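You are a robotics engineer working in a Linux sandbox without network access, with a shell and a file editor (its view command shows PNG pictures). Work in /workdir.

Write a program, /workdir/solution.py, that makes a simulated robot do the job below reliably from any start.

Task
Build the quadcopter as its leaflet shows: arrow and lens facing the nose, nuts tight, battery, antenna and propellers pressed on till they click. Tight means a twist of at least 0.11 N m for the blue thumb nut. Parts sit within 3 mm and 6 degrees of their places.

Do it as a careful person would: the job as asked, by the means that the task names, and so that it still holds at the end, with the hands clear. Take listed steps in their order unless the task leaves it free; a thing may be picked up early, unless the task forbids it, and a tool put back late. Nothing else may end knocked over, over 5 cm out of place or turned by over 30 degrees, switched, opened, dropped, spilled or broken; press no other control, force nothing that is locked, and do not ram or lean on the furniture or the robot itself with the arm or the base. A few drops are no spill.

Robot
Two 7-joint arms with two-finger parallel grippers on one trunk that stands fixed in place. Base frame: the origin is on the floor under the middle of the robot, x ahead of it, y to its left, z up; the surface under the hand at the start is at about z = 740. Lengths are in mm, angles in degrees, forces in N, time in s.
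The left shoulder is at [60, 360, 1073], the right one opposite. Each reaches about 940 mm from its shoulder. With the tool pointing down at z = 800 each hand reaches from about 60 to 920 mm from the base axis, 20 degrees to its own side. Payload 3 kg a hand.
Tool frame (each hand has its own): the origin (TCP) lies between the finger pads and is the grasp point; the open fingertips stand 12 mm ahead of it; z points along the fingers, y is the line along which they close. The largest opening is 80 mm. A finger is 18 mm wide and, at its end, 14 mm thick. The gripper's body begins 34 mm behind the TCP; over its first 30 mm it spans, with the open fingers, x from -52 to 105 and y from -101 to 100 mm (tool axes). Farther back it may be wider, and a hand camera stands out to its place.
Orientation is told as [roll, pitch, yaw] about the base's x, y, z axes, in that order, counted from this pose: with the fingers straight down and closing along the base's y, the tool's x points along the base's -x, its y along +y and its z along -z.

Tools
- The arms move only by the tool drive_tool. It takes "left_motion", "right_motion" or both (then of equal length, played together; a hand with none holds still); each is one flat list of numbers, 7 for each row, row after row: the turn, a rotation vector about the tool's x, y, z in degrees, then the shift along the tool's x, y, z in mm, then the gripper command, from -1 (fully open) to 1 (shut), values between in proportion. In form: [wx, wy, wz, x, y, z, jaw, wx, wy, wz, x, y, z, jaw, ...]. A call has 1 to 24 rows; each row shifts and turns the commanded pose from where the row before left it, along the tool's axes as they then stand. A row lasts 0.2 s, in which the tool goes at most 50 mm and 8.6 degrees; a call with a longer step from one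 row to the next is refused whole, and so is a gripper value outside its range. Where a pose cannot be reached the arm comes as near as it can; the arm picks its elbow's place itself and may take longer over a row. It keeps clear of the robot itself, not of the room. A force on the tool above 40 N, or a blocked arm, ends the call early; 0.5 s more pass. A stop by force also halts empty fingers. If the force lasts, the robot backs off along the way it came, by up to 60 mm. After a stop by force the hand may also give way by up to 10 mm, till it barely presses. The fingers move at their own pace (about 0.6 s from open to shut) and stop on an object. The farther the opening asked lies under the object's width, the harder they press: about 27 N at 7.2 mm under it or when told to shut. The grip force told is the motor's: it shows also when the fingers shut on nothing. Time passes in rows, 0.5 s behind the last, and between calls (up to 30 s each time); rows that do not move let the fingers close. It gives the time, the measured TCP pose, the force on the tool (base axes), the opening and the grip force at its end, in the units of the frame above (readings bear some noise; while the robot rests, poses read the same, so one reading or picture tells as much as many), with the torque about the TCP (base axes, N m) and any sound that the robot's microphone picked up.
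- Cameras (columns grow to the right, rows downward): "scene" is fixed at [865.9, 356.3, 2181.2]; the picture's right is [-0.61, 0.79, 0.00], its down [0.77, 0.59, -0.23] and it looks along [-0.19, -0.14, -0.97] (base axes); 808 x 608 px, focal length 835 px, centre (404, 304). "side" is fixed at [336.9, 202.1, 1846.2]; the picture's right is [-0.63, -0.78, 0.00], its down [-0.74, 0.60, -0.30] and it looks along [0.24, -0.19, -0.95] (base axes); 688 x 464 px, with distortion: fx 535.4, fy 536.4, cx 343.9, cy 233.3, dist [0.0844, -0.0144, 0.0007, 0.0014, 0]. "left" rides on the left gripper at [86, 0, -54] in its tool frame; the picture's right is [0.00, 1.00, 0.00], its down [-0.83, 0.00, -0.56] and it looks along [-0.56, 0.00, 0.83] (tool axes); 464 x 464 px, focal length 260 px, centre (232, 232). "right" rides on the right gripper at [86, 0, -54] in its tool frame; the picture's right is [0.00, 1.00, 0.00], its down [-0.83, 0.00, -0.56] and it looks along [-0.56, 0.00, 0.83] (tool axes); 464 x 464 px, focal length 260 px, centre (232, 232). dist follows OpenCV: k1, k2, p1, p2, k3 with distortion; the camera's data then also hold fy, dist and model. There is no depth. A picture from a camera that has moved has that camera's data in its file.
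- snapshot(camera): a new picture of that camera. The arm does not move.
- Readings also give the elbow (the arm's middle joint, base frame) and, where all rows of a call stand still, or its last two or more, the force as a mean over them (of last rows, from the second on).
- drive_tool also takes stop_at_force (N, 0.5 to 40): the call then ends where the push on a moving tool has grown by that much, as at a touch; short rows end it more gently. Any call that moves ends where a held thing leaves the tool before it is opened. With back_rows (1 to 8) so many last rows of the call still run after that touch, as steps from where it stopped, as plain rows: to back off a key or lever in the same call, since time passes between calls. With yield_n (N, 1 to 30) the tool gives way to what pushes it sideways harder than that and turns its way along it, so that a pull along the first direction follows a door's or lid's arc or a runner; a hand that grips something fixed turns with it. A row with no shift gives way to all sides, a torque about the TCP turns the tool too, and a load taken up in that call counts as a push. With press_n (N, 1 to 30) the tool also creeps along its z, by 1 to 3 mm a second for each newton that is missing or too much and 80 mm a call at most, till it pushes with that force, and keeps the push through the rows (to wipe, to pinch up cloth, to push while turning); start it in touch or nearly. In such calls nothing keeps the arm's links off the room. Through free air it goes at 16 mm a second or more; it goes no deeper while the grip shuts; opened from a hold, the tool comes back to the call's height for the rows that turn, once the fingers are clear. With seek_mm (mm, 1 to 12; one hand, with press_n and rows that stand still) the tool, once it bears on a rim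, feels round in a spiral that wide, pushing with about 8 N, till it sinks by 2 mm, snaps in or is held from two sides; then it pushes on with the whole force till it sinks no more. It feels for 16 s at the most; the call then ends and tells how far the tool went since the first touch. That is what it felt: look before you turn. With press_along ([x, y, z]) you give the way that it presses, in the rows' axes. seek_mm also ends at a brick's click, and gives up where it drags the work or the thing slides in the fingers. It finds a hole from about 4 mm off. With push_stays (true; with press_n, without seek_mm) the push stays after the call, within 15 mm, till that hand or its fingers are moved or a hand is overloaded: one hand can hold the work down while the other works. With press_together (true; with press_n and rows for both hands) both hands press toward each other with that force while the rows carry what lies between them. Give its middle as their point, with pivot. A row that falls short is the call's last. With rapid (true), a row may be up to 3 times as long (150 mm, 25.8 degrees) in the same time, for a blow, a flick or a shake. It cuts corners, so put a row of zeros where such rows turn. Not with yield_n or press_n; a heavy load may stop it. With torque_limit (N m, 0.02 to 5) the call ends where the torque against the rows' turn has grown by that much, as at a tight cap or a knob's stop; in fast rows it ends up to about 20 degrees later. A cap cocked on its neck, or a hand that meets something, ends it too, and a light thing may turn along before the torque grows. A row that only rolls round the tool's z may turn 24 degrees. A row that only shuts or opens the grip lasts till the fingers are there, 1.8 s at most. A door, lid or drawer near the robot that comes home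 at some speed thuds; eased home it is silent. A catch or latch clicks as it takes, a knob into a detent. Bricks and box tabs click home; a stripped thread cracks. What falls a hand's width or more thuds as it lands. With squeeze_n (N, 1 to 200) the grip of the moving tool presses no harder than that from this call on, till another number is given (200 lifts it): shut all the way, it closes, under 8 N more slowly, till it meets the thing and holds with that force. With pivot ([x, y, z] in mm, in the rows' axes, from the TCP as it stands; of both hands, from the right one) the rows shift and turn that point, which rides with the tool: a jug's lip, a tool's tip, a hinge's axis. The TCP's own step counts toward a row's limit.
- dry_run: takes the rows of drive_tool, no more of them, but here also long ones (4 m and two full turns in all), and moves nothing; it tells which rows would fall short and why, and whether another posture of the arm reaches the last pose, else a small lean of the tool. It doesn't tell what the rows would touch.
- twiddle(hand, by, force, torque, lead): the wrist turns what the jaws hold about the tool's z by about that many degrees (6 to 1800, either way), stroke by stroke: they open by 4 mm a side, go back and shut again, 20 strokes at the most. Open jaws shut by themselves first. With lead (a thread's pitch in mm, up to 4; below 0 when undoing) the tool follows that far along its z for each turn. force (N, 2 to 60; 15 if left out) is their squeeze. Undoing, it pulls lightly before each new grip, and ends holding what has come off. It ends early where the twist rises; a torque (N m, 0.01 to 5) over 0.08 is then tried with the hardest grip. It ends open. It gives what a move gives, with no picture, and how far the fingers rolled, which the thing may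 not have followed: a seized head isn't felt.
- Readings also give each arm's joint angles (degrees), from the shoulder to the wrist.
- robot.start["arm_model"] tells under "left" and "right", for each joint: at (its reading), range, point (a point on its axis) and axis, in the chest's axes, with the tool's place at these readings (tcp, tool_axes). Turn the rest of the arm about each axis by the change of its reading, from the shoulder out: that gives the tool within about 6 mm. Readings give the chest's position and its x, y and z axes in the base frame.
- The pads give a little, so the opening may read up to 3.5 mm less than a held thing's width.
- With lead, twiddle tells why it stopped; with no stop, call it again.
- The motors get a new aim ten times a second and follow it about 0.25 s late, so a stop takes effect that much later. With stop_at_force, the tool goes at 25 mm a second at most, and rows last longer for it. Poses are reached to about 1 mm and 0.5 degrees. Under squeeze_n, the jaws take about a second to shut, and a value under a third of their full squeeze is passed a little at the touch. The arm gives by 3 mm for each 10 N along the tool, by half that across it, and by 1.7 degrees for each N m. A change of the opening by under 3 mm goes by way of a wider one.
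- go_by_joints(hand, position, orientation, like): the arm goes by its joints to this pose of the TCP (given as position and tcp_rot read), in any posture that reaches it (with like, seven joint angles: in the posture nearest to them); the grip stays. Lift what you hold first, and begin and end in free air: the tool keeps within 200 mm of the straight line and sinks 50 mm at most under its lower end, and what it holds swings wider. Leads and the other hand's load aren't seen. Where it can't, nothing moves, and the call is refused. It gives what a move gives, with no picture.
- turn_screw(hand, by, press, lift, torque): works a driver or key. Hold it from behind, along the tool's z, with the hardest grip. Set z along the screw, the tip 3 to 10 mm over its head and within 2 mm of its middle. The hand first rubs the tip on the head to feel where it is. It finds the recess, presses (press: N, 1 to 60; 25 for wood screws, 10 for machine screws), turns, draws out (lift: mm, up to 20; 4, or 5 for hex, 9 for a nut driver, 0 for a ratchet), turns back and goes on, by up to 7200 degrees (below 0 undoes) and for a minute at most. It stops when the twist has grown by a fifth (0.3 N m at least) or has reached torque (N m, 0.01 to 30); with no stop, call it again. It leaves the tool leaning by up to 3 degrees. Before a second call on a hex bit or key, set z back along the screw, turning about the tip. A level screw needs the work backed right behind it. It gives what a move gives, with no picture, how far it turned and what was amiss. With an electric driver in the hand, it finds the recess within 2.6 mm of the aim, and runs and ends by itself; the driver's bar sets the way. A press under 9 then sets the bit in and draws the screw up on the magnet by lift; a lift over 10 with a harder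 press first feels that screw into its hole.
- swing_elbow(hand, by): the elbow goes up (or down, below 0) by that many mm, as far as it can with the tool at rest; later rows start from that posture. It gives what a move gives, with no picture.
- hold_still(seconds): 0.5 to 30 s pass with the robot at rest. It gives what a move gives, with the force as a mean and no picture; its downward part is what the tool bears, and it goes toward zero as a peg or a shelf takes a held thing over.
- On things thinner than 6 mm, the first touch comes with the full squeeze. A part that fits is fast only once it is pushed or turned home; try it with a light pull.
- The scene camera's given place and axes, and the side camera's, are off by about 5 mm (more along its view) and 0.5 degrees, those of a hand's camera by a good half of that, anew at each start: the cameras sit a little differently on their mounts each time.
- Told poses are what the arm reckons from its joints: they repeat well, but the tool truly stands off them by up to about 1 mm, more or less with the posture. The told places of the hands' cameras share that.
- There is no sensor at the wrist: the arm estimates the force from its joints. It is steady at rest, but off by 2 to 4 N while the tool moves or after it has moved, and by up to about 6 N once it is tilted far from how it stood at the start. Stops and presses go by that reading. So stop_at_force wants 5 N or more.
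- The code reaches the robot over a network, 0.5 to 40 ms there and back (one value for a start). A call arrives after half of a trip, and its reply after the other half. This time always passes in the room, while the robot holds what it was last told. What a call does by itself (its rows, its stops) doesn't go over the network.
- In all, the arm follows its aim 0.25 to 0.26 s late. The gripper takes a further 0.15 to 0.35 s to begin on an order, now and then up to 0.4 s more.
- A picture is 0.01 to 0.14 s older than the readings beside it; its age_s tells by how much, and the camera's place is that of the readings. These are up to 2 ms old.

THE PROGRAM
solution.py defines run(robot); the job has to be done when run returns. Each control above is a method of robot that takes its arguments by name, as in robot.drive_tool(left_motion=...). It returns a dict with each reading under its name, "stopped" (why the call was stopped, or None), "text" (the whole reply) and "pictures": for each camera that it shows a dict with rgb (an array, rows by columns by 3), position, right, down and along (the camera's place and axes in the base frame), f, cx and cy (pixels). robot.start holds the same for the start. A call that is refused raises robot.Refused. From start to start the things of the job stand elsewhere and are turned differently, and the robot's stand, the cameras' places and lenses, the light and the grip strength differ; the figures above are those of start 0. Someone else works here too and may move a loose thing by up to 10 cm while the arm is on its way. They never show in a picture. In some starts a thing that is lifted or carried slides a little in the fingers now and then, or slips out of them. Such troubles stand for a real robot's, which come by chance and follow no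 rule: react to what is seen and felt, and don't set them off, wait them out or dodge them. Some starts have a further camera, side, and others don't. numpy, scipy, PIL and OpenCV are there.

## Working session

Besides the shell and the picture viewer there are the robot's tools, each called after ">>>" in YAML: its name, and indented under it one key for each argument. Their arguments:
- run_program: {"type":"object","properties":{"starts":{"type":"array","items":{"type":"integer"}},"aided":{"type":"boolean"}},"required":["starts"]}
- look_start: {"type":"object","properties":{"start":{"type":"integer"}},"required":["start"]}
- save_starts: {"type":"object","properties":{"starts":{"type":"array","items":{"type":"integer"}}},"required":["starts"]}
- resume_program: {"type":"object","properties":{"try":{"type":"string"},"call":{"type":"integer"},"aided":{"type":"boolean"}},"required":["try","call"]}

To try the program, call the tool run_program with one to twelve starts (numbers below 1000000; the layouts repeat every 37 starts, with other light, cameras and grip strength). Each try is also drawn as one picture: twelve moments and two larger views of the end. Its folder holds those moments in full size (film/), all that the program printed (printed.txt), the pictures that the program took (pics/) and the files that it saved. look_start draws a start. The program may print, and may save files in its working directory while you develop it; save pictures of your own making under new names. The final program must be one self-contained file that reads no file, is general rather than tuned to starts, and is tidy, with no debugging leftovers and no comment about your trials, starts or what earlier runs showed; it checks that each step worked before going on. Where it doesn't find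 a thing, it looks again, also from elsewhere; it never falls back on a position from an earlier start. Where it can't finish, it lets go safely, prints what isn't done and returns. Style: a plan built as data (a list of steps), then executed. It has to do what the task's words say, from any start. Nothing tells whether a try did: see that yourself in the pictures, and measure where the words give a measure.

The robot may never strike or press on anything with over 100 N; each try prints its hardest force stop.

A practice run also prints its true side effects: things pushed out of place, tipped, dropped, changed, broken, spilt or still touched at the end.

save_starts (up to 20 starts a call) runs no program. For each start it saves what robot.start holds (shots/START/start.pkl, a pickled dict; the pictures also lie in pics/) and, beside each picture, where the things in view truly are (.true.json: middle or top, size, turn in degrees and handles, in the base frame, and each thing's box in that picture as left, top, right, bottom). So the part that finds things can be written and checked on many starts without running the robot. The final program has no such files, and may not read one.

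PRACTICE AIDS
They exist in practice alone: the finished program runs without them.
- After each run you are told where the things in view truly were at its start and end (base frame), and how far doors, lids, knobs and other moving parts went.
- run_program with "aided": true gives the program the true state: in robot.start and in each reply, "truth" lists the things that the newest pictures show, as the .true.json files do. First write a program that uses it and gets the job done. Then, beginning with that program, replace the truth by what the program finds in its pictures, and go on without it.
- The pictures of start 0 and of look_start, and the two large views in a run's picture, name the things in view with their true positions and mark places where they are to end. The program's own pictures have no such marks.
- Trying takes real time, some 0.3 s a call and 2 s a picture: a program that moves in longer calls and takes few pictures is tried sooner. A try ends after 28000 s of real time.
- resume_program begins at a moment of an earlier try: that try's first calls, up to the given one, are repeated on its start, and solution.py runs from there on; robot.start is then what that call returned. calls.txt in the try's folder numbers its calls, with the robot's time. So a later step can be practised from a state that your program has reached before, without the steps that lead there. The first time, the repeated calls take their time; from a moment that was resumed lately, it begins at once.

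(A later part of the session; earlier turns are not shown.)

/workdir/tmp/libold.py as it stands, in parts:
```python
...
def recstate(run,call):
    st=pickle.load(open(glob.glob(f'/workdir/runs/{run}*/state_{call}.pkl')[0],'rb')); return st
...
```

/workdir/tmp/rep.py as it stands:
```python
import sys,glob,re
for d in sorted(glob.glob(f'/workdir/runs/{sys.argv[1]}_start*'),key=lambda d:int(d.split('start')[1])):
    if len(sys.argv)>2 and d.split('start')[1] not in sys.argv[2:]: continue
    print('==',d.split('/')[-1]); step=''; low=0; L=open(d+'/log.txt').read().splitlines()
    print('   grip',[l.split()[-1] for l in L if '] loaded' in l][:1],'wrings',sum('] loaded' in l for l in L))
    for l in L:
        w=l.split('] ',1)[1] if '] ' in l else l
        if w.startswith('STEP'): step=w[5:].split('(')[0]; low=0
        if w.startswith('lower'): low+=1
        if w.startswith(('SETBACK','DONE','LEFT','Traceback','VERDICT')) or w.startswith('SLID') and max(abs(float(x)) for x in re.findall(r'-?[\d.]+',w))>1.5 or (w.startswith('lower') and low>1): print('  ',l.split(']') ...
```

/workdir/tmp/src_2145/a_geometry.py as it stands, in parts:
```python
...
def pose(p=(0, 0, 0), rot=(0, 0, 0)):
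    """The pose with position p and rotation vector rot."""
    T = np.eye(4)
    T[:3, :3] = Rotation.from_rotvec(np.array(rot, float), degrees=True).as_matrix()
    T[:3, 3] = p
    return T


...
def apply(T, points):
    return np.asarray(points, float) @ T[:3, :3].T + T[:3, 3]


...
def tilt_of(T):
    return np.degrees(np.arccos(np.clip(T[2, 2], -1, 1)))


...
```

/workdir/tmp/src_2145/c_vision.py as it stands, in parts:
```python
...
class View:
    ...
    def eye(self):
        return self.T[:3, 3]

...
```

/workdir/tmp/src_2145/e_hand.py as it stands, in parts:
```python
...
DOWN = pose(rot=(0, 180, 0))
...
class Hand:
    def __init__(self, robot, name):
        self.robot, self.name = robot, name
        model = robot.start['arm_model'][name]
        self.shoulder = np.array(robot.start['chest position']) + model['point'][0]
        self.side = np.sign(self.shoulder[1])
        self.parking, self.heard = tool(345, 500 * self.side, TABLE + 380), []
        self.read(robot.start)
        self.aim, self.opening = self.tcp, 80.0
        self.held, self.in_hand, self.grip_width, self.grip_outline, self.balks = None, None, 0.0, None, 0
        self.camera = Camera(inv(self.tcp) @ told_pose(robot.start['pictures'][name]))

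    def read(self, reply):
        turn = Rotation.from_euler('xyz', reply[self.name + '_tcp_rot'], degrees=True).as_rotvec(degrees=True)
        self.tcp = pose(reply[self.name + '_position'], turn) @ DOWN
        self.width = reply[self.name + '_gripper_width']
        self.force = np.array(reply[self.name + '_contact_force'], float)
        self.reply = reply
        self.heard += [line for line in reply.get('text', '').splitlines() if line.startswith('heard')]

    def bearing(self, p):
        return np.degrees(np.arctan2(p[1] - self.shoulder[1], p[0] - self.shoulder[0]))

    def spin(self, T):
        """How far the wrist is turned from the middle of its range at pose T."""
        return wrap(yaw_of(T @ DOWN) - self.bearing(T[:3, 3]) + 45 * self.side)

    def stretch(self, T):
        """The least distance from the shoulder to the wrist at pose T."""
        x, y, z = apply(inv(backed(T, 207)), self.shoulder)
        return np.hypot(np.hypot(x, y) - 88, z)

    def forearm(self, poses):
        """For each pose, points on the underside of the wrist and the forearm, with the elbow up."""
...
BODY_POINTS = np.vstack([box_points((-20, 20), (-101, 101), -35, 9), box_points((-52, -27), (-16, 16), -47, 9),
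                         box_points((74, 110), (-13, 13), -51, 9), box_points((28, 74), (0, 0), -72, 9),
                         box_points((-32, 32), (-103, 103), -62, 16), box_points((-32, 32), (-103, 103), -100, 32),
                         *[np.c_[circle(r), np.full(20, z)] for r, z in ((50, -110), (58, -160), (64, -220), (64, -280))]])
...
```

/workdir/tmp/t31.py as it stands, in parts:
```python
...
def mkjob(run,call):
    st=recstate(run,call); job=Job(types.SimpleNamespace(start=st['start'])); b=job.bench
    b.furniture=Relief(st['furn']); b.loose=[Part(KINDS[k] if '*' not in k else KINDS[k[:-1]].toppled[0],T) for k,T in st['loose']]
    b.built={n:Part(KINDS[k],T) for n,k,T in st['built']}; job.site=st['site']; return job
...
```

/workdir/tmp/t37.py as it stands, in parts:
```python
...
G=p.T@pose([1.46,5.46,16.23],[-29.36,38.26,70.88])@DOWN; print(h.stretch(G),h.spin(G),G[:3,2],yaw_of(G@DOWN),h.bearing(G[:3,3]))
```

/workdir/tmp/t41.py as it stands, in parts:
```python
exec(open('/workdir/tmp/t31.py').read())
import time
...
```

```bash
cd /workdir; python tmp/rep.py 040 | cut -c1-220; awk -F'[][ ]' '$2>=200' runs/040_start11/log.txt | grep -v "search.*\(arm\|canopy\|board\|battery\|prop\|nut\|antenna\|drone\|contr\)" | cut -c1-250
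```

```text
== 040_start0
   grip ['26.70'] wrings 6
   [105 164s] lay front left arm  | SETBACK injected silver arm [487.3 76.3 840. ] []
   [107 165s] lay front left arm  | SETBACK truth [([611.0, 459.0, 760.0], 0), ([519.0, 164.0, 751.0], 119)]
   [107 165s] lay front left arm  | SETBACK dropped on purpose
   [150 263s] lay front left arm  | SETBACK something lies where the silver arm was to be laid
   [155 272s] lay front left arm  | SETBACK something lies where the silver arm was to be laid
   [160 283s] lay front left arm  | SETBACK something lies where the silver arm was to be laid
   [206 356s] lay front left arm  | SETBACK injected silver arm [560.7 211.4 839.9] []
   [208 357s] lay front left arm  | SETBACK truth [([611.0, 459.0, 760.0], 0), ([582.0, 238.0, 760.0], 0)]
   [208 357s] lay front left arm  | SETBACK dropped on purpose
   [748 1172s] withdraw  | DONE []
   [749 1172s] withdraw  | VERDICT ['antenna:unseen']
== 040_start4
   grip [] wrings 0
   [94 150s] lay front left arm  | lower [-0.03 0.1 -0.02 0.08 0.05 -0.02] [-1.1 -0.1 2.9] False []
   [249 367s] lay camera  | SETBACK injected camera [539.2 87.8 839. ] []
   [251 369s] lay camera  | SETBACK truth [([549.0, -10.0, 755.0], 90)]
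   [251 369s] lay camera  | SETBACK dropped on purpose
   [260 389s] lay camera  | SETBACK the camera has moved
   [263 399s] lay camera  | SETBACK the camera has moved
   [266 411s] lay camera  | SETBACK the camera has moved
   [303 480s] lay camera  | SETBACK the camera is not where it was
   [311 502s] lay camera  | SETBACK a finger came down on something beside the camera
   [324 525s] lay camera  | SETBACK something lies where the camera was to be laid
   [334 558s] withdraw  | SETBACK something lies where the camera was to be laid
   [339 571s] withdraw  | SETBACK something lies where the camera was to be laid
   [404 705s] withdraw  | LEFT ['camera']
   [405 705s] withdraw  | VERDICT ['camera:[174.9 92.7 -4. ] -21 tilt 0', 'canopy:[312.3 341.9 -20. ] 67 tilt 0', 'orange prop:[ 40.6 -524.9 -32. ] 0 tilt 0', 'orange prop:[ 14
== 040_start6
   grip ['31.30'] wrings 6
   [165 241s] lay rear right arm  | SETBACK injected silver arm [494.8 123.6 792.1] []
   [167 242s] lay rear right arm  | SETBACK truth [([512.0, 141.0, 760.0], 0), ([444.0, -74.0, 760.0], 0)]
   [167 242s] lay rear right arm  | SETBACK dropped on purpose
   [216 325s] lay rear right arm  | lower [-0.15 -0.42 0.41 0.06 0.05 -0.04] [-2.3 0.6 5. ] False []
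   [325 473s] lay camera  | SETBACK injected camera [395.7 -45. 813.7] []
   [327 474s] lay camera  | SETBACK truth [([369.0, -29.0, 754.0], 102)]
   [327 474s] lay camera  | SETBACK dropped on purpose
   [339 502s] lay camera  | SETBACK the camera has moved
   [356 546s] lay camera  | SETBACK something lies where the camera was to be laid
   [362 557s] lay camera  | SETBACK something lies where the camera was to be laid
   [688 1091s] click antenna  | SETBACK the antenna did not stay where it was laid
   [702 1118s] click antenna  | SETBACK something lies where the antenna was to be laid
   [704 1132s] click antenna  | SETBACK the right hand was stopped on its way: stopped in row 11 (right hand): the arm was blocked (forearm on something outside); the commanded pose 
   [706 1140s] click antenna  | SETBACK the right hand was stopped on its way: stopped in row 2 (right hand): the arm was blocked (forearm on something outside); the commanded pose i
   [708 1147s] click antenna  | SETBACK the right hand was stopped on its way: stopped in row 2 (right hand): the arm was blocked (forearm on something outside); the commanded pose i
   [710 1156s] click antenna  | SETBACK the right hand was stopped on its way: stopped in row 2 (right hand): the arm was blocked (forearm on something outside); the commanded pose i
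   [712 1164s] click antenna  | SETBACK the right hand was stopped on its way: stopped in row 2 (right hand): the arm was blocked (forearm on something outside); the commanded pose i
   [714 1172s] withdraw  | SETBACK the right hand was stopped on its way: stopped in row 3 (right hand): the arm was blocked (forearm on something outside); the commanded pose i
   [716 1181s] withdraw  | SETBACK the right hand was stopped on its way: stopped in row 2 (right hand): the arm was blocked (forearm on something outside); the commanded pose i
   [721 1194s] withdraw  | SETBACK something lies where the antenna was to be laid
   [726 1214s] withdraw  | SETBACK something lies where the antenna was to be laid
   [764 1286s] withdraw  | LEFT ['antenna']
   [765 1286s] withdraw  | VERDICT ['orange prop:[ 294. -155.7 -32. ] 0 tilt 0', 'orange prop:[ 54.9 -134.8 -32. ] 0 tilt 0', 'green prop:[ 92.9 -7.7 -32. ] 0 tilt 0', 'green pr
== 040_start10
   grip ['22.30'] wrings 6
   [107 170s] lay front left arm  | SETBACK injected silver arm [541.1 113.6 793.2] []
   [109 171s] lay front left arm  | SETBACK truth [([593.0, 412.0, 760.0], 0), ([552.0, 154.0, 760.0], 0)]
   [109 171s] lay front left arm  | SETBACK dropped on purpose
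   [152 244s] lay front left arm  | SETBACK injected silver arm [521.5 3.5 801.3] []
   [154 245s] lay front left arm  | SETBACK truth [([593.0, 412.0, 760.0], 0), ([531.0, 31.0, 760.0], 0)]
   [154 245s] lay front left arm  | SETBACK dropped on purpose
   [724 1199s] withdraw  | DONE []
   [725 1199s] withdraw  | VERDICT ['antenna:unseen']
== 040_start11
   grip [] wrings 0
   [105 161s] lay front left arm  | SLID [ 0.13 -0.01 0.26 -0.09 -2.13 0.26]
   [113 173s] lay front left arm  | lower [ 0.65 -0.11 5.82 0.11 -0.05 0.18] [-0.3 0.2 1. ] True []
   [114 175s] lay front left arm  | lower [ 0.61 0.03 5.42 0.11 -0.05 0.18] [0.9 0.6 0. ] True []
   [115 175s] lay front left arm  | SLID [ 0.22 0.02 0.36 -0.07 -3. 0.09]
   [123 184s] lay front left arm  | lower [0.67 0.47 6.22 0.15 0.13 0.24] [1.2 1.1 0.8] True []
   [124 187s] lay front left arm  | lower [0.65 0.39 0.43 0.15 0.03 0.24] [-0.3 1.3 6.4] False []
   [222 330s] lay power board  | SLID [-0.15 -0.07 4.59 -0.22 0.28 0.06]
   [295 464s] lay camera  | SETBACK the camera is not where it was
   [299 480s] lay camera  | SETBACK the camera has moved
   [301 486s] lay camera  | SETBACK the camera has moved
   [309 515s] lay camera  | SETBACK the camera is not where it was
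   [319 570s] lay camera  | SETBACK the camera is not where it was
   [321 588s] lay camera  | SETBACK the camera has moved
   [325 593s] lay camera  | SETBACK the camera has moved
   [335 627s] withdraw  | SETBACK the camera is not where it was
   [336 647s] withdraw  | LEFT ['camera']
   [337 647s] withdraw  | VERDICT ['camera:[ 442.1 -249.3 -4. ] -161 tilt 0', 'canopy:[ 60.7 193.9 -20. ] 9 tilt 0', 'orange prop:[ -40.1 -244.8 -32. ] 0 tilt 0', 'orange prop:
== 040_start14
   grip ['34.30'] wrings 6
   [83 130s] lay front right arm  | SETBACK injected red arm [577.8 106.5 799.7] []
   [85 131s] lay front right arm  | SETBACK truth [([588.0, 132.0, 783.0], 26), ([796.0, 130.0, 760.0], 0)]
   [85 131s] lay front right arm  | SETBACK dropped on purpose
   [195 300s] lay front left arm  | lower [-0.29 -0.51 -0.11 0.06 0.13 -0.42] [-1.1 0.5 8. ] False []
   [217 329s] lay rear left arm  | lower [ 0.25 0.17 0.14 -0.2 -0.06 0.09] [-0.9 1.5 5.9] False []
   [232 347s] lay rear right arm  | SETBACK injected silver arm [578.3 303.4 777.4] []
   [234 348s] lay rear right arm  | SETBACK truth [([491.0, 160.0, 760.0], 0), ([579.0, 298.0, 760.0], 0)]
   [234 348s] lay rear right arm  | SETBACK dropped on purpose
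   [764 1212s] click rear right propeller  | SETBACK a finger came down on something beside the green propeller
   [840 1336s] withdraw  | DONE []
   [841 1336s] withdraw  | VERDICT ['antenna:unseen']
[200 299s] shut 53.00 52.80 [ 0.2 -1.3 -0.5]
[201 299s] held [-0.22 0.47 -0.23 -0.01 -0.04 -0.09] 0.69 [ -2.47 -0.06 15.28 0.02 -20.28 0.02]
[202 300s] place power board (4.45 [620. 260. 740. 0. 0. 90.] [620.06 257.53 755.28 15.93 -15.9 88.99]) 401
[204 305s] load [ 0.05 0.01 -0.04 -0. -0.01 -0.01] 0.90 0.09 597
[206 308s] touch [ 0.1 -0.26 0.22 -0.11 -0.12 0.04] [ 0.6 -0.9 0.2] stopped in row 7 (left hand): the force on the tool changed by as much as was asked; the commanded pose now lies on the row's line, as far along as the tool got
[210 312s] sight power board [ 0.52 -0.46 0.22 -0. -0.03 -0.06] 0.87 0.87
[210 312s] fetch power board [620.73 260.62] 0.80 0.55 (0.23 left)
[213 319s] sight power board [0.92 0.44 0.24 0. 0.07 0.11] 0.74 0.74
[215 320s] sight power board [-0.29 0.07 -0.25 -0. -0. 0.08] 0.74 0.77
[217 324s] down [ 0.03 -0.02 -0.49 0. 0.03 0.08] [ 0.6 -2.8 0.4] None
[218 326s] shut 52.80 52.80 [ 0.9 -3.2 0.6]
[219 326s] held [ 0.2 -0.03 -0.01 0.23 0.06 -0.04] 0.76 [ -0.08 0.1 14.5 -0.14 0.36 179.96]
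[222 330s] load [-0.07 -0.01 -4.58 -0.22 -0.28 -0.06] 0.80 9.29 709
[222 330s] SLID [-0.15 -0.07 4.59 -0.22 0.28 0.06]
[222 330s] drone [ 0.17 -0.73 0.01 0.04 0.05 -0.04] 0.76 [0.72 0.81 0.79 0.68 0.7 ]
[224 332s] load [ 0.04 -0. 0.03 0.02 -0.01 -0.02] 0.87 0.04 709
[224 332s] drone [ 0.02 0.13 -0.06 0.04 0.01 0.02] 0.75 [0.7 0.78 0.78 0.69 0.68]
[225 333s] line [-0.06 -0.22 0. 0.34 -0.06 0.19]
[226 335s] line [-0.16 -0.23 0.1 0.04 0.14 -0.21]
[227 336s] line [-0.22 -0.04 0.1 0.04 0.14 -0.21]
[229 342s] lower [-0.15 0.19 -0.6 -0.36 -0.06 -0.21] [-0.5 -2.2 3.3] False []
[230 342s] load [0.15 0.03 0.66 0.23 0.16 0.02] 0.77 0.97 709
[230 342s] SLID [ 0.21 0.05 -0.66 0.23 -0.16 -0.02]
[234 346s] drone [-0.23 0.02 0. -0.13 0.01 -0.15] 0.76 [0.71 0.82 0.74 0.71 0.69 0.78]
[234 346s] RESULT power board [-0.03 0.09 0.05 0.02 0.04 0. ] 0.78 417
[234 346s] SAVED power board
[234 346s] STEP lay flight controller (cpu 56 wall 516)
[234 346s] fetch flight controller [914.85 427.49] inf 0.98 None
[234 346s] push flight controller left [903.73 438.82 755.58 2.62 -29.92 9.77] 80 [-35.36 35.36 0. ] [ -4.54 27.65 0. 0. 0. -35.37] 15.67
[236 359s] sight flight controller [-1.29 0.08 -0.04 0. -0.01 0.19] 0.90 0.90
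[238 360s] sight flight controller [ 0.01 -0.28 -0.13 -0.02 -0.1 -0.3 ] 0.91 0.92
[240 364s] down [-0.28 -0.22 0.74 0.25 0.2 0.07] [ 0.2 -3. 2.2] None
[241 367s] pushed [-34.76 34.89 0.5 ] [ 1.6 -2.5 -0.4] None
[244 371s] RESULT [ 3.6 10.59 0.16 0.01 0.1 -12.6 ]
[244 371s] shift flight controller left [ -4.93 0. 14.74 -58.6 0. 170.19] 0.00 8.59
[247 379s] sight flight controller [ 0.1 -0.56 0.1 0. -0.01 -0.61] 0.92 0.93
[249 381s] sight flight controller [ 0.1 -0.1 0.13 0. 0.01 0.28] 0.95 0.98
[251 384s] down [ 0.62 0.34 0.06 -0.25 0.1 0.06] [ 1.1 -1.8 0.8] None
[252 386s] shut 33.10 34.30 [ 0.9 -0.8 0.4]
[253 386s] held [ 0.09 -0.51 0.66 0.08 0.05 0.03] 0.83 [ -4.52 0.1 14.41 -58.78 0.48 169.99]
[254 386s] place flight controller (4.14 [620. 140. 740. 0. 0. 90.] [619.9 135.48 754.41 30.11 29.62 -86.5 ]) 229
[256 392s] load [-0.12 -0.03 -0.48 -0.15 0.07 -0.02] 0.91 0.17 387
[258 395s] touch [ 0.14 0.23 0.9 0.09 -0.05 0.11] [-1.6 -1.3 -0.2] stopped in row 8 (left hand): the force on the tool changed by as much as was asked; the commanded pose now lies on the row's line, as far along as the tool got
[262 400s] sight flight controller [-0.32 -0.17 0.22 -0. 0. -0.07] 0.99 0.99
[262 400s] fetch flight controller [619.94 139.82] 1.17 0.98 (0.16 left)
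[264 402s] sight flight controller [ 0.08 -0.08 0. 0.01 0.03 -0.01] 0.86 0.85
[266 403s] sight flight controller [ 0.18 0.21 -0.17 -0. 0.07 0.01] 0.88 0.93
[268 407s] down [-0.7 -0.01 -0.25 -0. -0.2 0.03] [ 1.7 -1.7 -0.4] None
[269 408s] shut 32.60 34.30 [ 0.9 -1.8 0. ]
[270 408s] held [ 0.29 -0.04 0.48 0.17 0.15 0.36] 0.88 [ -1.03 0.09 13.66 -0.07 -0.27 -179.99]
[273 411s] load [-0.06 0.01 -0.04 0.1 0.09 -0.08] 0.90 0.05 448
[273 411s] drone [ 0.12 -0.07 0.15 0. 0.01 0.04] 0.73 [0.66 0.8 0.76 0.7 0.72 0.69]
[275 413s] load [ 0.05 0.02 0.05 0.15 0.11 -0.07] 0.86 0.07 448
[275 413s] drone [ 0.03 0.16 -0.04 0.06 0.01 -0.01] 0.73 [0.65 0.81 0.78 0.68 0.7 0.69]
[276 415s] line [ 0.07 -0.47 -0.27 -0.16 0.14 0.28]
[277 416s] line [-0.03 -0.51 -0.57 -0.16 0.14 -0.22]
[278 418s] line [-0.21 0.63 0.34 0.14 -0.26 -0.22]
[279 419s] line [ 0.35 -0.33 -0.06 0.14 -0.26 0.28]
[280 421s] line [ 0.39 0.39 0.23 -0.16 0.14 0.28]
[281 424s] lower [-0.07 -0.05 -0.07 -0.06 0.14 0.28] [ 0.7 -1.8 6. ] False []
[282 424s] load [ 0.01 0.01 -0. 0.02 0.01 0.09] 0.81 0.08 448
[286 429s] drone [ 0.1 -0.06 -0.27 -0.06 -0.01 0.01] 0.78 [0.7 0.81 0.75 0.7 0.72 0.75 0.93]
[286 429s] RESULT flight controller [0.06 0.26 0.11 0. 0.23 0.01] 0.93 506
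[286 429s] SAVED flight controller
[286 429s] STEP lay camera (cpu 67 wall 619)
[286 429s] fetch camera [ 664.44 -637.48] 293.16 0.69 (291.17 right)
[286 429s] shift camera right [ 4.67 -2.72 28.88 10.21 21.05 -87.67] 0.00 73.92
[289 446s] sight camera [-1.47 -1.09 -0.01 -0. -0. 1.77] 0.32 0.32
[291 448s] search camera True 1 [(0.29, array([ 664., -639.])), (0.28, array([ 628., -660.]))]
[291 448s] search camera True 3 [(0.38, array([ 763., -586.])), (0.32, array([ 628., -664.]))]
[293 454s] search camera True 1 [(0.32, array([ 663., -690.])), (0.27, array([ 664., -640.]))]
[293 454s] search camera True 3 [(0.3, array([ 613., -503.])), (0.22, array([ 585., -517.]))]
[295 464s] search camera True 1 [(0.3, array([ 664., -687.])), (0.27, array([ 664., -639.]))]
[295 464s] search camera True 3 [(0.3, array([ 613., -503.])), (0.22, array([ 585., -517.]))]
[295 464s] tumbled camera [(0.47, 0.86, array([ 619., -526., 762.]), 61), (0.26, 0.89, array([ 616., -531., 781.]), 18), (0.23, 0.89, array([ 615., -534., 780.]), 16)]
[295 464s]  True
[295 464s] SETBACK the camera is not where it was
[295 464s] shift camera right [ -6.13 -3.22 6.66 14.85 -60.17 25. ] 0.00 383.96
[297 479s] sight camera [ 0.71 1.72 -0.05 -0.65 1.28 3.06] 0.51 0.37
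[299 480s] sight camera [ 9.38 4.06 0.69 4.69 -8.56 -2.6 ] 0.37 0.49
[299 480s]  True
[299 480s] SETBACK the camera has moved
[299 480s] shift camera right [-19.69 0. 19.34 0. -49.8 0. ] 0.00 600.46
[301 486s] sight camera [ 0.9 -0.61 1.15 -7.22 1.82 1.5 ] 0.41 0.37
[301 486s]  True
[301 486s] SETBACK the camera has moved
[301 486s] shift camera right [ -13.58 -2.49 15.96 74.34 19.22 -134.3 ] 0.00 606.09
[303 493s] sight camera [-2.52 2.54 1.58 8.28 3.67 -5.84] 0.23 0.22
[305 496s] search camera True 1 [(0.31, array([ 582., -474.])), (0.27, array([ 582., -421.]))]
[305 496s] search camera True 3 [(0.31, array([ 582., -474.])), (0.28, array([ 582., -413.]))]
[307 502s] search camera True 1 [(0.26, array([ 630., -645.])), (0.26, array([ 582., -421.]))]
[307 502s] search camera True 3 [(0.28, array([ 582., -425.])), (0.27, array([ 582., -475.]))]
[309 515s] search camera True 1 [(0.26, array([ 582., -421.])), (0.21, array([ 662., -637.]))]
[309 515s] search camera True 3 [(0.28, array([ 582., -425.])), (0.21, array([ 750., -444.]))]
[309 515s] tumbled camera [(0.37, 0.9, array([ 744., -508., 751.]), 69), (0.3, 0.89, array([ 757., -553., 760.]), 90), (0.28, 0.9, array([ 756., -528., 761.]), 99)]
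[309 515s]  True
[309 515s] SETBACK the camera is not where it was
[309 515s] shift camera right [ -18.28 1.54 7.91 -134.98 10.93 109.53] 0.00 182.12
[312 546s] sight camera [ 0.63 0.99 0.17 0.79 2.09 -2.77] 0.26 0.26
[315 553s] search camera True 1 [(0.27, array([ 754., -507.])), (0.2, array([ 668., -626.]))]
[315 553s] search camera True 3 [(0.2, array([ 850., -550.])), (0.19, array([ 836., -507.]))]
[317 558s] search camera True 1 [(0.24, array([ 620., -395.])), (0.2, array([ 668., -626.]))]
[317 558s] search camera True 3 [(0.21, array([ 652., -475.])), (0.21, array([ 859., -539.]))]
[319 570s] search camera True 1 [(0.24, array([ 667., -629.])), (0.24, array([ 620., -395.]))]
[319 570s] search camera True 3 [(0.27, array([ 654., -423.])), (0.17, array([ 851., -549.]))]
[319 570s] tumbled camera [(0.34, 0.89, array([ 756., -507., 748.]), 34), (0.33, 0.92, array([ 853., -467., 744.]), 31), (0.33, 0.9, array([ 853., -467., 744.]), 31)]
[319 570s]  True
[319 570s] SETBACK the camera is not where it was
[319 570s] shift camera right [-13.07 -17.17 24.13 -5.24 -19.54 -29.69] -30.00 201.73
[321 588s] sight camera [-4.16 1.44 4.95 -9.24 0.24 -6.92] 0.65 0.64
[321 588s]  True
[321 588s] SETBACK the camera has moved
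[321 588s] shift camera right [ -8.47 -21.05 24.13 -2.62 -19.89 -14.85] -15.00 138.16
[323 591s] sight camera [-0.7 -0.11 0.05 -0.9 0.1 -0.79] 0.53 0.61
[325 593s] sight camera [ 6.81 0.14 -8.36 0.46 1.6 0.7 ] 0.47 0.49
[325 593s]  True
[325 593s] SETBACK the camera has moved
[325 593s] SAVED camera
[325 593s] STEP withdraw (cpu 165 wall 861)
[325 593s] shift camera right [-14.17 -16.54 24.08 -39. 10.45 145.55] -30.00 238.28
[328 602s] sight camera [ 0.76 -1.65 -0.73 1.7 0.49 4.32] 0.21 0.21
[331 610s] search camera True 1 [(0.3, array([ 755., -507.])), (0.25, array([ 737., -445.]))]
[331 610s] search camera True 3 [(0.22, array([ 859., -539.])), (0.19, array([ 843., -491.]))]
[333 617s] search camera True 1 [(0.28, array([ 656., -513.])), (0.26, array([ 656., -425.]))]
[333 617s] search camera True 3 [(0.3, array([ 653., -425.])), (0.2, array([ 858., -539.]))]
[335 627s] search camera True 1 [(0.26, array([ 656., -425.])), (0.19, array([ 665., -391.]))]
[335 627s] search camera True 3 [(0.3, array([ 653., -425.])), (0.22, array([ 858., -540.]))]
[335 627s] tumbled camera [(0.32, 0.89, array([ 853., -467., 744.]), 28), (0.3, 0.91, array([ 840., -551., 757.]), 66), (0.3, 0.92, array([ 843., -470., 758.]), 36)]
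[335 627s]  True
[335 627s] SETBACK the camera is not where it was
[336 647s] SAVED end
[336 647s] LEFT ['camera']
[337 647s] VERDICT ['camera:[ 442.1 -249.3 -4. ] -161 tilt 0', 'canopy:[ 60.7 193.9 -20. ] 9 tilt 0', 'orange prop:[ -40.1 -244.8 -32. ] 0 tilt 0', 'orange prop:[ 177.4 -143.4 -32. ] 0 tilt 0', 'green prop:[321.4 -81.9 -32. ] 0 tilt 0', 'green prop:[
```

```bash
cd /workdir && grep -h "search camera" runs/040_start11/log.txt | head -3; for f in runs/03[4-9]*/log.txt runs/040*/log.txt; do echo $f $(grep -h "search camera" $f | head -1 | cut -c1-160); done; grep -n "40 N\|stopped" runs/040_start11/calls.txt | grep -v "as much as" | head; grep -n "40 N\|stopped" runs/040_start4/calls.txt | grep -v "as much as"| head; head -3 runs/040_start4/calls.txt | cut -c1-300
```

```text
[39 52s] search camera True 1 [(0.39, array([ 664., -637.])), (0.38, array([ 917., -175.]))]
[291 448s] search camera True 1 [(0.29, array([ 664., -639.])), (0.28, array([ 628., -660.]))]
[291 448s] search camera True 3 [(0.38, array([ 763., -586.])), (0.32, array([ 628., -664.]))]
runs/034_start3/log.txt [39 51s] search camera True 1 [(0.75, array([ 782., -338.])), (0.46, array([390., 639.]))]
runs/034_start4/log.txt [39 51s] search camera True 1 [(0.69, array([ 644., -218.])), (0.3, array([710., 624.]))]
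runs/035_start17/log.txt [39 52s] search camera True 1 [(0.75, array([ 645., -167.])), (0.29, array([ 706., -626.]))]
runs/035_start18/log.txt [39 51s] search camera True 1 [(0.76, array([ 497., -270.])), (0.29, array([ 705., -626.]))]
runs/035_start19/log.txt [39 51s] search camera True 1 [(0.76, array([ 572., -171.])), (0.29, array([ 706., -625.]))]
runs/035_start20/log.txt [39 52s] search camera True 1 [(0.76, array([702., -48.])), (0.44, array([445., 641.]))]
runs/035_start22/log.txt [39 52s] search camera True 1 [(0.48, array([790., 6.])), (0.33, array([ 665., -629.]))]
runs/035_start23/log.txt [39 52s] search camera True 1 [(0.7, array([ 629., -209.])), (0.27, array([766., 108.]))]
runs/036_start11/log.txt [39 52s] search camera True 1 [(0.65, array([ 919., -177.])), (0.38, array([ 665., -637.]))]
runs/036_start14/log.txt [39 53s] search camera True 1 [(0.73, array([ 543., -108.])), (0.25, array([ 317., -390.]))]
runs/036_start25/log.txt [39 54s] search camera True 1 [(0.7, array([ 475., -512.])), (0.43, array([390., 582.]))]
runs/036_start3/log.txt [39 54s] search camera True 1 [(0.74, array([ 782., -338.])), (0.44, array([389., 641.]))]
runs/036_start4/log.txt [39 54s] search camera True 1 [(0.66, array([ 645., -218.])), (0.35, array([712., 624.]))]
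runs/036_start5/log.txt [39 52s] search camera True 1 [(0.74, array([627., -5.])), (0.26, array([ 271., -390.]))]
runs/037_start14/log.txt [39 56s] search camera True 1 [(0.7, array([ 544., -108.])), (0.28, array([317., 468.]))]
runs/037_start16/log.txt [39 56s] search camera True 1 [(0.68, array([ 673., -215.])), (0.4, array([388., 581.]))]
runs/037_start18/log.txt [39 55s] search camera True 1 [(0.77, array([ 497., -269.])), (0.29, array([ 706., -626.]))]
runs/037_start21/log.txt [39 55s] search camera True 1 [(0.8, array([ 808., -367.])), (0.42, array([391., 583.]))]
runs/037_start25/log.txt [39 56s] search camera True 1 [(0.71, array([ 475., -512.])), (0.48, array([389., 582.]))]
runs/037_start7/log.txt [39 56s] search camera True 1 [(0.65, array([ 569., -512.])), (0.4, array([389., 524.]))]
runs/038_start1/log.txt [39 56s] search camera True 1 [(0.66, array([ 744., -190.])), (0.32, array([ 910., -467.]))]
runs/038_start16/log.txt [39 55s] search camera True 1 [(0.66, array([ 673., -215.])), (0.4, array([390., 583.]))]
runs/038_start18/log.txt [39 56s] search camera True 1 [(0.75, array([ 496., -270.])), (0.29, array([ 705., -625.]))]
runs/038_start21/log.txt [39 55s] search camera True 1 [(0.77, array([ 809., -367.])), (0.39, array([391., 582.]))]
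runs/038_start25/log.txt [39 56s] search camera True 1 [(0.73, array([ 474., -511.])), (0.41, array([389., 583.]))]
runs/038_start7/log.txt [39 56s] search camera True 1 [(0.66, array([ 568., -512.])), (0.39, array([389., 523.]))]
runs/039_start0/log.txt [39 54s] search camera True 1 [(0.78, array([ 787., -194.])), (0.29, array([819., 203.]))]
runs/039_start13/log.txt [39 52s] search camera True 1 [(0.74, array([ 619., -342.])), (0.42, array([388., 642.]))]
runs/039_start16/log.txt [39 56s] search camera True 1 [(0.7, array([ 673., -215.])), (0.38, array([389., 581.]))]
runs/039_start3/log.txt [39 55s] search camera True 1 [(0.75, array([ 782., -338.])), (0.46, array([389., 639.]))]
runs/039_start8/log.txt [39 52s] search camera True 1 [(0.65, array([ 641., -181.])), (0.44, array([389., 640.]))]
runs/039_start9/log.txt [39 55s] search camera True 1 [(0.72, array([ 771., -204.])), (0.48, array([446., 640.]))]
runs/040_start0/log.txt [39 54s] search camera True 1 [(0.83, array([ 787., -194.])), (0.29, array([819., 203.]))]
runs/040_start10/log.txt [39 52s] search camera True 1 [(0.74, array([ 893., -288.])), (0.4, array([ 665., -638.]))]
runs/040_start11/log.txt [39 52s] search camera True 1 [(0.39, array([ 664., -637.])), (0.38, array([ 917., -175.]))]
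runs/040_start14/log.txt [39 53s] search camera True 1 [(0.74, array([ 543., -107.])), (0.29, array([317., 469.]))]
runs/040_start4/log.txt [39 53s] search camera True 1 [(0.66, array([ 645., -219.])), (0.33, array([712., 630.]))]
runs/040_start6/log.txt [39 52s] search camera True 1 [(0.65, array([782., 114.])), (0.27, array([ 271., -390.]))]
1 1.4 s drive_tool
2 3.5 s drive_tool
3 3.5 s snapshot
```

```bash
cd /workdir && awk -F'[][ ]' '$2>=625' runs/040_start6/log.txt | grep -v "search\|\]  True" | cut -c1-220 | head -90
```

```text
[625 1007s] loaded [ 0. 0.01 -0.03 -0.01 -0. 0. ] [-0.78 0.08 19.98 -0.01 0.3 2.46] [-2.7 -1.7 6.3] 17.70 31.30
[626 1009s] turned 0 1.27 [-1.5 -1.4 3.2] []
[628 1012s] SAVED front nut
[628 1012s] STEP tighten rear nut (cpu 146 wall 1772)
[630 1014s] drone [ 0.06 0.28 -0.14 -0.01 0.01 -0.11] 0.75 [ 0.69 0.69 0.7 0.79 0.74 0.48 -1. 0.93 0.74 0.91 0.87]
[635 1020s] loaded [ 0. 0.02 -0.16 -0.01 -0.01 0. ] [ 0.39 0.1 20.1 -0. 0.4 1.47] [-2.3 -2.6 4.3] 17.70 31.00
[636 1022s] turned 0 1.27 [-1.2 -0.3 2.8] []
[638 1025s] SAVED rear nut
[638 1025s] STEP tighten front nut (cpu 147 wall 1795)
[640 1028s] drone [-0.15 0.04 0.03 0.04 -0.02 -0.04] 0.80 [ 0.61 0.79 0.78 0.85 0.79 0.63 -1. 0.96 0.85 0.85 0.65]
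[645 1034s] loaded [ 0.01 -0. -0.04 -0.01 0.02 0. ] [ 0.5 -0.33 20.2 -0.13 -0.11 2.32] [-2. -1.9 4.2] 17.70 30.90
[646 1036s] turned 0 1.37 [-2.7 0.4 2. ] []
[648 1039s] SAVED front nut
[648 1039s] STEP click battery (cpu 147 wall 1819)
[648 1039s] fetch battery [ 545.5 -291.08] 1.36 0.85 (0.51 right)
[650 1042s] sight battery [ 0.26 0.37 0.08 -0. -0.03 0.14] 0.89 0.89
[652 1043s] sight battery [-0.24 0.07 0.76 0.01 -0.11 -0.05] 0.87 0.87
[654 1046s] down [-0.23 0.17 -0.65 -0.29 0.04 0.02] [-1.1 -1.2 0.7] None
[655 1048s] shut 29.60 30 [-1.3 0. 0.9]
[656 1048s] held [ 0.12 0.44 0.3 0.11 -0.17 0.14] 0.82 [ 0.22 -0.02 19.96 -0.31 0.12 -0.17]
[659 1052s] load [-0.08 -0.01 0.02 0.03 0.1 -0.03] 0.88 0.11 285
[659 1052s] drone [ 0.42 -0.06 0.24 -0.01 0.09 -0.02] 0.76 [ 0.61 0.8 0.83 0.72 0.72 0.67 -1. 0.74 0.75 0.85 -1. ]
[661 1054s] load [-0.19 -0.02 0.07 -0. 0.12 -0. ] 0.84 0.14 285
[661 1054s] drone [-0.17 0.02 -0.03 -0.03 0.02 -0.08] 0.76 [ 0.67 0.8 0.82 0.7 0.71 0.66 -1. 0.7 0.76 0.79 -1. ]
[662 1056s] line [ 0.07 0.3 0.45 0.28 0.23 -0.46]
[663 1058s] line [ 0.14 0.17 0.05 -0.02 -0.36 0.04]
[664 1060s] lower [ 0.18 0.16 0.85 0.08 -0.26 0.04] [0.7 0.3 1.2] True ['heard: snap']
[665 1060s] load [-0.12 -0.01 0.03 0.04 0.12 0.01] 0.81 0.13 285
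[669 1064s] drone [ 0.29 -0.09 -0.01 -0.03 0.04 -0.03] 0.78 [ 0.64 0.78 0.82 0.69 0.7 0.67 -1. 0.8 0.85 0.82 0.96 0.87]
[669 1064s] RESULT battery [-0.41 -0.04 0.2 0.01 0.06 -0.05] 0.87 334
[669 1064s] SAVED battery
[669 1064s] STEP click antenna (cpu 149 wall 1859)
[669 1064s] fetch antenna [ 869.32 -254.31] inf 0 None
[669 1064s] shift antenna right [ 19.63 -1.64 18.11 9.51 -18.96 16.05] 15.00 20.71
[671 1068s] sight antenna [-1.04 -1.22 -0.11 0. 0.01 0.12] 0.73 0.73
[673 1069s] sight antenna [ 0.23 -0.04 -0.01 -0. 0.01 -0.13] 0.64 0.58
[675 1073s] down [-0.07 0.71 -0.23 0.03 -0.17 0.31] [-2.1 0.8 0. ] None
[676 1074s] shut 15.60 15.70 [-0.8 0.6 0.7]
[677 1074s] held [ 0.57 -5.1 0.08 0. 0. 15. ] 0.35 [ 19.38 -1. 18.35 7.24 -19.73 0.83]
[678 1075s] place antenna (4.92 [ 560. -220. 740. 0. 0. -30.] [ 576.28 -230.56 758.35 1.91 -21.16 -28.83]) 401
[680 1080s] load [ 0.1 -0.03 -0. 0.02 0.35 -0.29] 0.92 0.55 18
[680 1080s] SLID [-0.15 -0.16 0.16 0.08 0.31 0.32]
[682 1084s] touch [ 0.1 0.56 -0.15 0.12 0.07 -0.2 ] [-2.6 0.6 4.1] None
[686 1088s] sight antenna [-0.89 0.19 -0.1 -0. 0.01 0.87] 0.28 0.29
[688 1091s] SETBACK the antenna did not stay where it was laid
[688 1091s] fetch antenna [ 562.98 -215.43] 3.66 0 (3.66 right)
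[690 1097s] sight antenna [ 0.39 -0.17 0.22 0. 0.05 0.19] 0.91 0.90
[692 1098s] sight antenna [ 0.56 0.1 0.39 -0. 0.08 0. ] 0.85 0.79
[694 1102s] down [-0.63 0.15 -0.15 0.02 -0.17 -0.39] [-1. -0.3 1.1] None
[695 1103s] shut 14.80 15.70 [-0.5 -0.5 1. ]
[696 1103s] held [ 0.07 0.1 -0.02 -0.06 0.11 -0.26] 0.58 [ 24.78 -0.15 15.72 -38.92 0.16 -175.09]
[697 1104s] place antenna (2.98 [ 600. -240. 740. 0. 0. -30.] [ 593.37 -236.34 793.08 -79.93 21.95 131. ]) 113
[699 1114s] load [ 0.55 0.12 -1.19 0.63 0.48 0. ] 0.76 1.68 44
[699 1114s] SLID [-0.56 0.46 1.4 0.29 -0.48 0.56]
[701 1116s] touch [ 0.66 1.06 7.57 0.65 -0.39 0.09] [-1.1 0.9 -1.6] stopped in row 4 (right hand): the arm was blocked (forearm on something outside); the commanded pose is now the measured one
[702 1118s] SETBACK something lies where the antenna was to be laid
[703 1119s] place antenna (3.72 [660. 20. 740. 0. 0. 0.] [ 651.42 20.33 794.19 94.15 -1.42 -152.4 ]) 176
[704 1132s] SETBACK the right hand was stopped on its way: stopped in row 11 (right hand): the arm was blocked (forearm on something outside); the commanded pose is now the measured one
[705 1134s] place antenna (2.41 [660. 20. 740. 0. 0. 0.] [ 651.42 20.33 794.19 94.15 -1.42 -152.4 ]) 95
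[706 1140s] SETBACK the right hand was stopped on its way: stopped in row 2 (right hand): the arm was blocked (forearm on something outside); the commanded pose is now the measured one
[707 1141s] place antenna (2.34 [660. 20. 740. 0. 0. 0.] [ 651.42 20.33 794.19 94.15 -1.42 -152.4 ]) 92
[708 1147s] SETBACK the right hand was stopped on its way: stopped in row 2 (right hand): the arm was blocked (forearm on something outside); the commanded pose is now the measured one
[709 1148s] place antenna (2.30 [660. 20. 740. 0. 0. 0.] [ 651.42 20.33 794.19 94.15 -1.42 -152.4 ]) 88
[710 1156s] SETBACK the right hand was stopped on its way: stopped in row 2 (right hand): the arm was blocked (forearm on something outside); the commanded pose is now the measured one
[711 1157s] place antenna (2.28 [660. 20. 740. 0. 0. 0.] [ 651.42 20.33 794.19 94.15 -1.42 -152.4 ]) 85
[712 1164s] SETBACK the right hand was stopped on its way: stopped in row 2 (right hand): the arm was blocked (forearm on something outside); the commanded pose is now the measured one
[712 1164s] SAVED antenna
[712 1164s] STEP withdraw (cpu 194 wall 2044)
[713 1165s] place antenna (2.28 [660. 20. 740. 0. 0. 0.] [ 651.42 20.33 794.19 94.15 -1.42 -152.4 ]) 85
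[714 1172s] SETBACK the right hand was stopped on its way: stopped in row 3 (right hand): the arm was blocked (forearm on something outside); the commanded pose is now the measured one
[715 1173s] place antenna (2.29 [660. 20. 740. 0. 0. 0.] [ 651.42 20.33 794.19 94.15 -1.42 -152.4 ]) 89
[716 1181s] SETBACK the right hand was stopped on its way: stopped in row 2 (right hand): the arm was blocked (forearm on something outside); the commanded pose is now the measured one
[717 1182s] place antenna (2.29 [660. 20. 740. 0. 0. 0.] [ 651.42 20.33 794.19 94.15 -1.42 -152.4 ]) 89
[719 1192s] load [ 0.11 0.26 -1.14 0.23 0.07 0. ] 0.78 0.39 44
[720 1193s] touch [-0.95 8.22 28.65 0.92 -0.28 0.52] [-0.6 2.4 -2.1] stopped in row 2 (right hand): the arm was blocked (forearm on something outside); the commanded pose is now the measured one
[721 1194s] SETBACK something lies where the antenna was to be laid
[722 1195s] place antenna (3.56 [620. 100. 740. 0. 0. 0.] [ 611.42 100.33 794.19 94.15 -1.42 -152.4 ]) 239
[724 1211s] load [-0.25 -0.24 -0.33 -0.08 0.44 -0. ] 0.83 0.56 44
[724 1211s] SLID [-0.17 0.15 0.27 -0.03 -0.44 -0.08]
[725 1212s] touch [ 2.72 1.38 20.72 0.26 0.14 0.16] [-0.5 2.2 -3.6] stopped in row 2 (right hand): the arm was blocked (forearm on something outside); the commanded pose is now the measured one
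[726 1214s] SETBACK something lies where the antenna was to be laid
[727 1215s] place antenna (4.76 [580. 180. 740. 0. 0. 0.] [ 571.25 180.49 794.46 94.76 -1.32 -152.08]) 401
[729 1236s] load [ 0.29 0.09 -0.79 -0.09 -0.22 0. ] 0.80 0.46 44
[729 1236s] SLID [-0.7 -0.2 0.43 -0.05 0.22 -0.08]
[731 1239s] touch [-0.27 -0.34 -1.02 -0.16 0.2 0.13] [-0.6 2.9 -0.3] None
[735 1243s] sight antenna [-0.02 -0.31 -0.11 -0.03 -0.01 0. ] 0.84 0.84
[764 1286s] SAVED end
[764 1286s] LEFT ['antenna']
[765 1286s] VERDICT ['orange prop:[ 294. -155.7 -32. ] 0 tilt 0', 'orange prop:[ 54.9 -134.8 -32. ] 0 tilt 0', 'green prop:[ 92.9 -7.7 -32. ] 0 tilt 0', 'green prop:[ 72. -246.8 -32. ] 0 tilt 0', 'antenna:unseen']
```

```bash
cd /workdir && cat > tmp/t42.py <<'E'
exec(open('/workdir/tmp/t31.py').read())
job=mkjob('040_start6',669); h=job.hands[1]
def rep(G):
    F=h.forearm(np.array([G]))[0]; print('lean',round(tilt_of(G@DOWN)),'dir',G[:3,2].round(2),'bearing',round(h.bearing(G[:3,3])),'spin',round(h.spin(G)),'stretch',round(h.stretch(G)),'forearm low',F[F[:,2].argmin()].round(),'body low',apply(G,BODY_POINTS)[:,2].min().round())
for o in ([593.37,-236.34,793.08+7,-79.93,21.95,131.],[651.42,20.33,794.19+28,94.15,-1.42,-152.4],[611.42,100.33,794.19+20,94.15,-1.42,-152.4],[571.25,180.49,794.46,94.76,-1.32,-152.08]):
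    rep(pose(o[:3],o[3:])@DOWN)
st=recstate('040_start6',712); r=st['hands'][1]['reply']; print(r['right_joint angles'],r['right_elbow'],r['right_position']); rep(st['hands'][1]['tcp'])
m=st['start']['arm_model']['right']; print(m.keys())
def chain(q):
    T=np.eye(4); pts=[]
    for a,p,ax,qq in zip(m['at'],m['point'],m['axis'],q):
        pts.append(apply(T,p)+st['start']['chest position']); T=T@pose(p)@pose(rot=np.array(ax)*(qq-a))@pose(-np.array(p))
    return np.array(pts)
print(chain(r['right_joint angles']).round(),m['range'])
E
python tmp/t42.py; grep -h "place antenna" runs/0*/log.txt | cut -c1-150 | tail -n 30 | sort | uniq | head -20; grep -h "place antenna" runs/040_start10/log.txt; ls runs/040_start6/film
```

```text
lean 63 dir [ 0.77 -0.45 -0.45] bearing 13 spin 93 stretch 399 forearm low [ 396. -267.  827.] body low 775.0
lean 63 dir [ 0.89 -0.01 -0.45] bearing 33 spin 103 stretch 525 forearm low [487. -98. 833.] body low 796.0
lean 63 dir [ 0.89 -0.01 -0.45] bearing 40 spin 96 stretch 548 forearm low [458. -13. 833.] body low 788.0
lean 64 dir [ 0.9  -0.01 -0.44] bearing 47 spin 89 stretch 588 forearm low [427.  75. 819.] body low 768.0
[94.0, 79.9, -59.4, 112.5, 21.1, -15.7, -117.6] [109.1, -37.0, 1087.1] [646.2, 30.0, 827.6]
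lean 64 dir [ 0.9   0.   -0.43] bearing 34 spin 102 stretch 524 forearm low [483. -91. 837.] body low 801.0
dict_keys(['at', 'range', 'point', 'axis', 'slides', 'tcp', 'tool_axes'])
[[  60. -360. 1073.]
 [  60. -360. 1073.]
 [  38.  -50. 1128.]
 [ 109.  -37. 1087.]
 [ 443.  -49.  881.]
 [ 443.  -49.  881.]
 [ 556.   30.  870.]] [[-164.0, 164.0], [-99.0, 99.0], [-164.0, 164.0], [6.0, 174.0], [-164.0, 164.0], [-33.0, 179.0], [-209.0, 119.0]]
[122 233s] place antenna (3.12 [ 440. -280. 740. 0. 0. 0.] [ 440. -277.96 765.06 -6.98 7.54 79.69]) 1
[184 403s] place antenna (4.75 [ 700. -420. 740. 0. 0. 0.] [ 694.62 -420.93 764.62 -68.62 -0.85 166.17]) 3
[494 780s] place antenna (3.05 [ 600. -120. 740. 0. 0. 30.] [ 594.23 -123.33 793.91 80.02 21.77 -130.43]) 2
[515 824s] place antenna (2.66 [ 660. -160. 740. 0. 0. 0.] [ 655.34 -158.22 766.27 -52.3 9.14 151.86]) 1
[516 834s] place antenna (3.21 [620. 140. 740. 0. 0. 0.] [614.54 141.63 765.76 -52.08 8.46 151.95]) 87
[548 842s] place antenna (2.62 [ 540. -180. 740. 0. 0. 30.] [ 539.65 -178.72 765.76 -8.56 6.13 110.1 ]) 1
[564 877s] place antenna (4.03 [ 600. -100. 740. 0. 0. 30.] [ 598.04 -100.29 766.48 1.74 -20.08 9.74]) 129
[565 895s] place antenna (3.60 [ 620. -120. 740. 0. 0. 30.] [ 613.91 -123.65 794.15 80.3 20.4 -129.97]) 56
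[598 919s] place antenna (4.35 [ 560. -220. 740. 0. 0. -30.] [ 576.22 -230.45 757.85 1.89 -21.12 -28.43]) 401
[606 933s] place antenna (4.37 [640. -40. 740. 0. 0. 90.] [639.91 -17.7 752.65 0.05 0.12 89.96]) 401
[617 945s] place antenna (1.62 [ 540. -220. 740. 0. 0. -30.] [ 534.21 -216.36 793.35 -80.17 21.36 130.4 ]) 1
[624 961s] place antenna (2.78 [640. 0. 740. 0. 0. 0.] [632.45 -0.34 793.75 -93.89 -0.57 153.37]) 98
[678 1075s] place antenna (4.92 [ 560. -220. 740. 0. 0. -30.] [ 576.28 -230.56 758.35 1.91 -21.16 -28.83]) 401
[697 1104s] place antenna (2.98 [ 600. -240. 740. 0. 0. -30.] [ 593.37 -236.34 793.08 -79.93 21.95 131. ]) 113
[703 1119s] place antenna (3.72 [660. 20. 740. 0. 0. 0.] [ 651.42 20.33 794.19 94.15 -1.42 -152.4 ]) 176
[705 1134s] place antenna (2.41 [660. 20. 740. 0. 0. 0.] [ 651.42 20.33 794.19 94.15 -1.42 -152.4 ]) 95
[707 1141s] place antenna (2.34 [660. 20. 740. 0. 0. 0.] [ 651.42 20.33 794.19 94.15 -1.42 -152.4 ]) 92
[709 1148s] place antenna (2.30 [660. 20. 740. 0. 0. 0.] [ 651.42 20.33 794.19 94.15 -1.42 -152.4 ]) 88
[711 1157s] place antenna (2.28 [660. 20. 740. 0. 0. 0.] [ 651.42 20.33 794.19 94.15 -1.42 -152.4 ]) 85
[713 1165s] place antenna (2.28 [660. 20. 740. 0. 0. 0.] [ 651.42 20.33 794.19 94.15 -1.42 -152.4 ]) 85
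[565 895s] place antenna (3.60 [ 620. -120. 740. 0. 0. 30.] [ 613.91 -123.65 794.15 80.3 20.4 -129.97]) 56
00_0s.png
01_49s.png
02_108s.png
03_175s.png
04_242s.png
05_334s.png
06_464s.png
07_632s.png
08_828s.png
09_1022s.png
10_1211s.png
11_1286s.png
```

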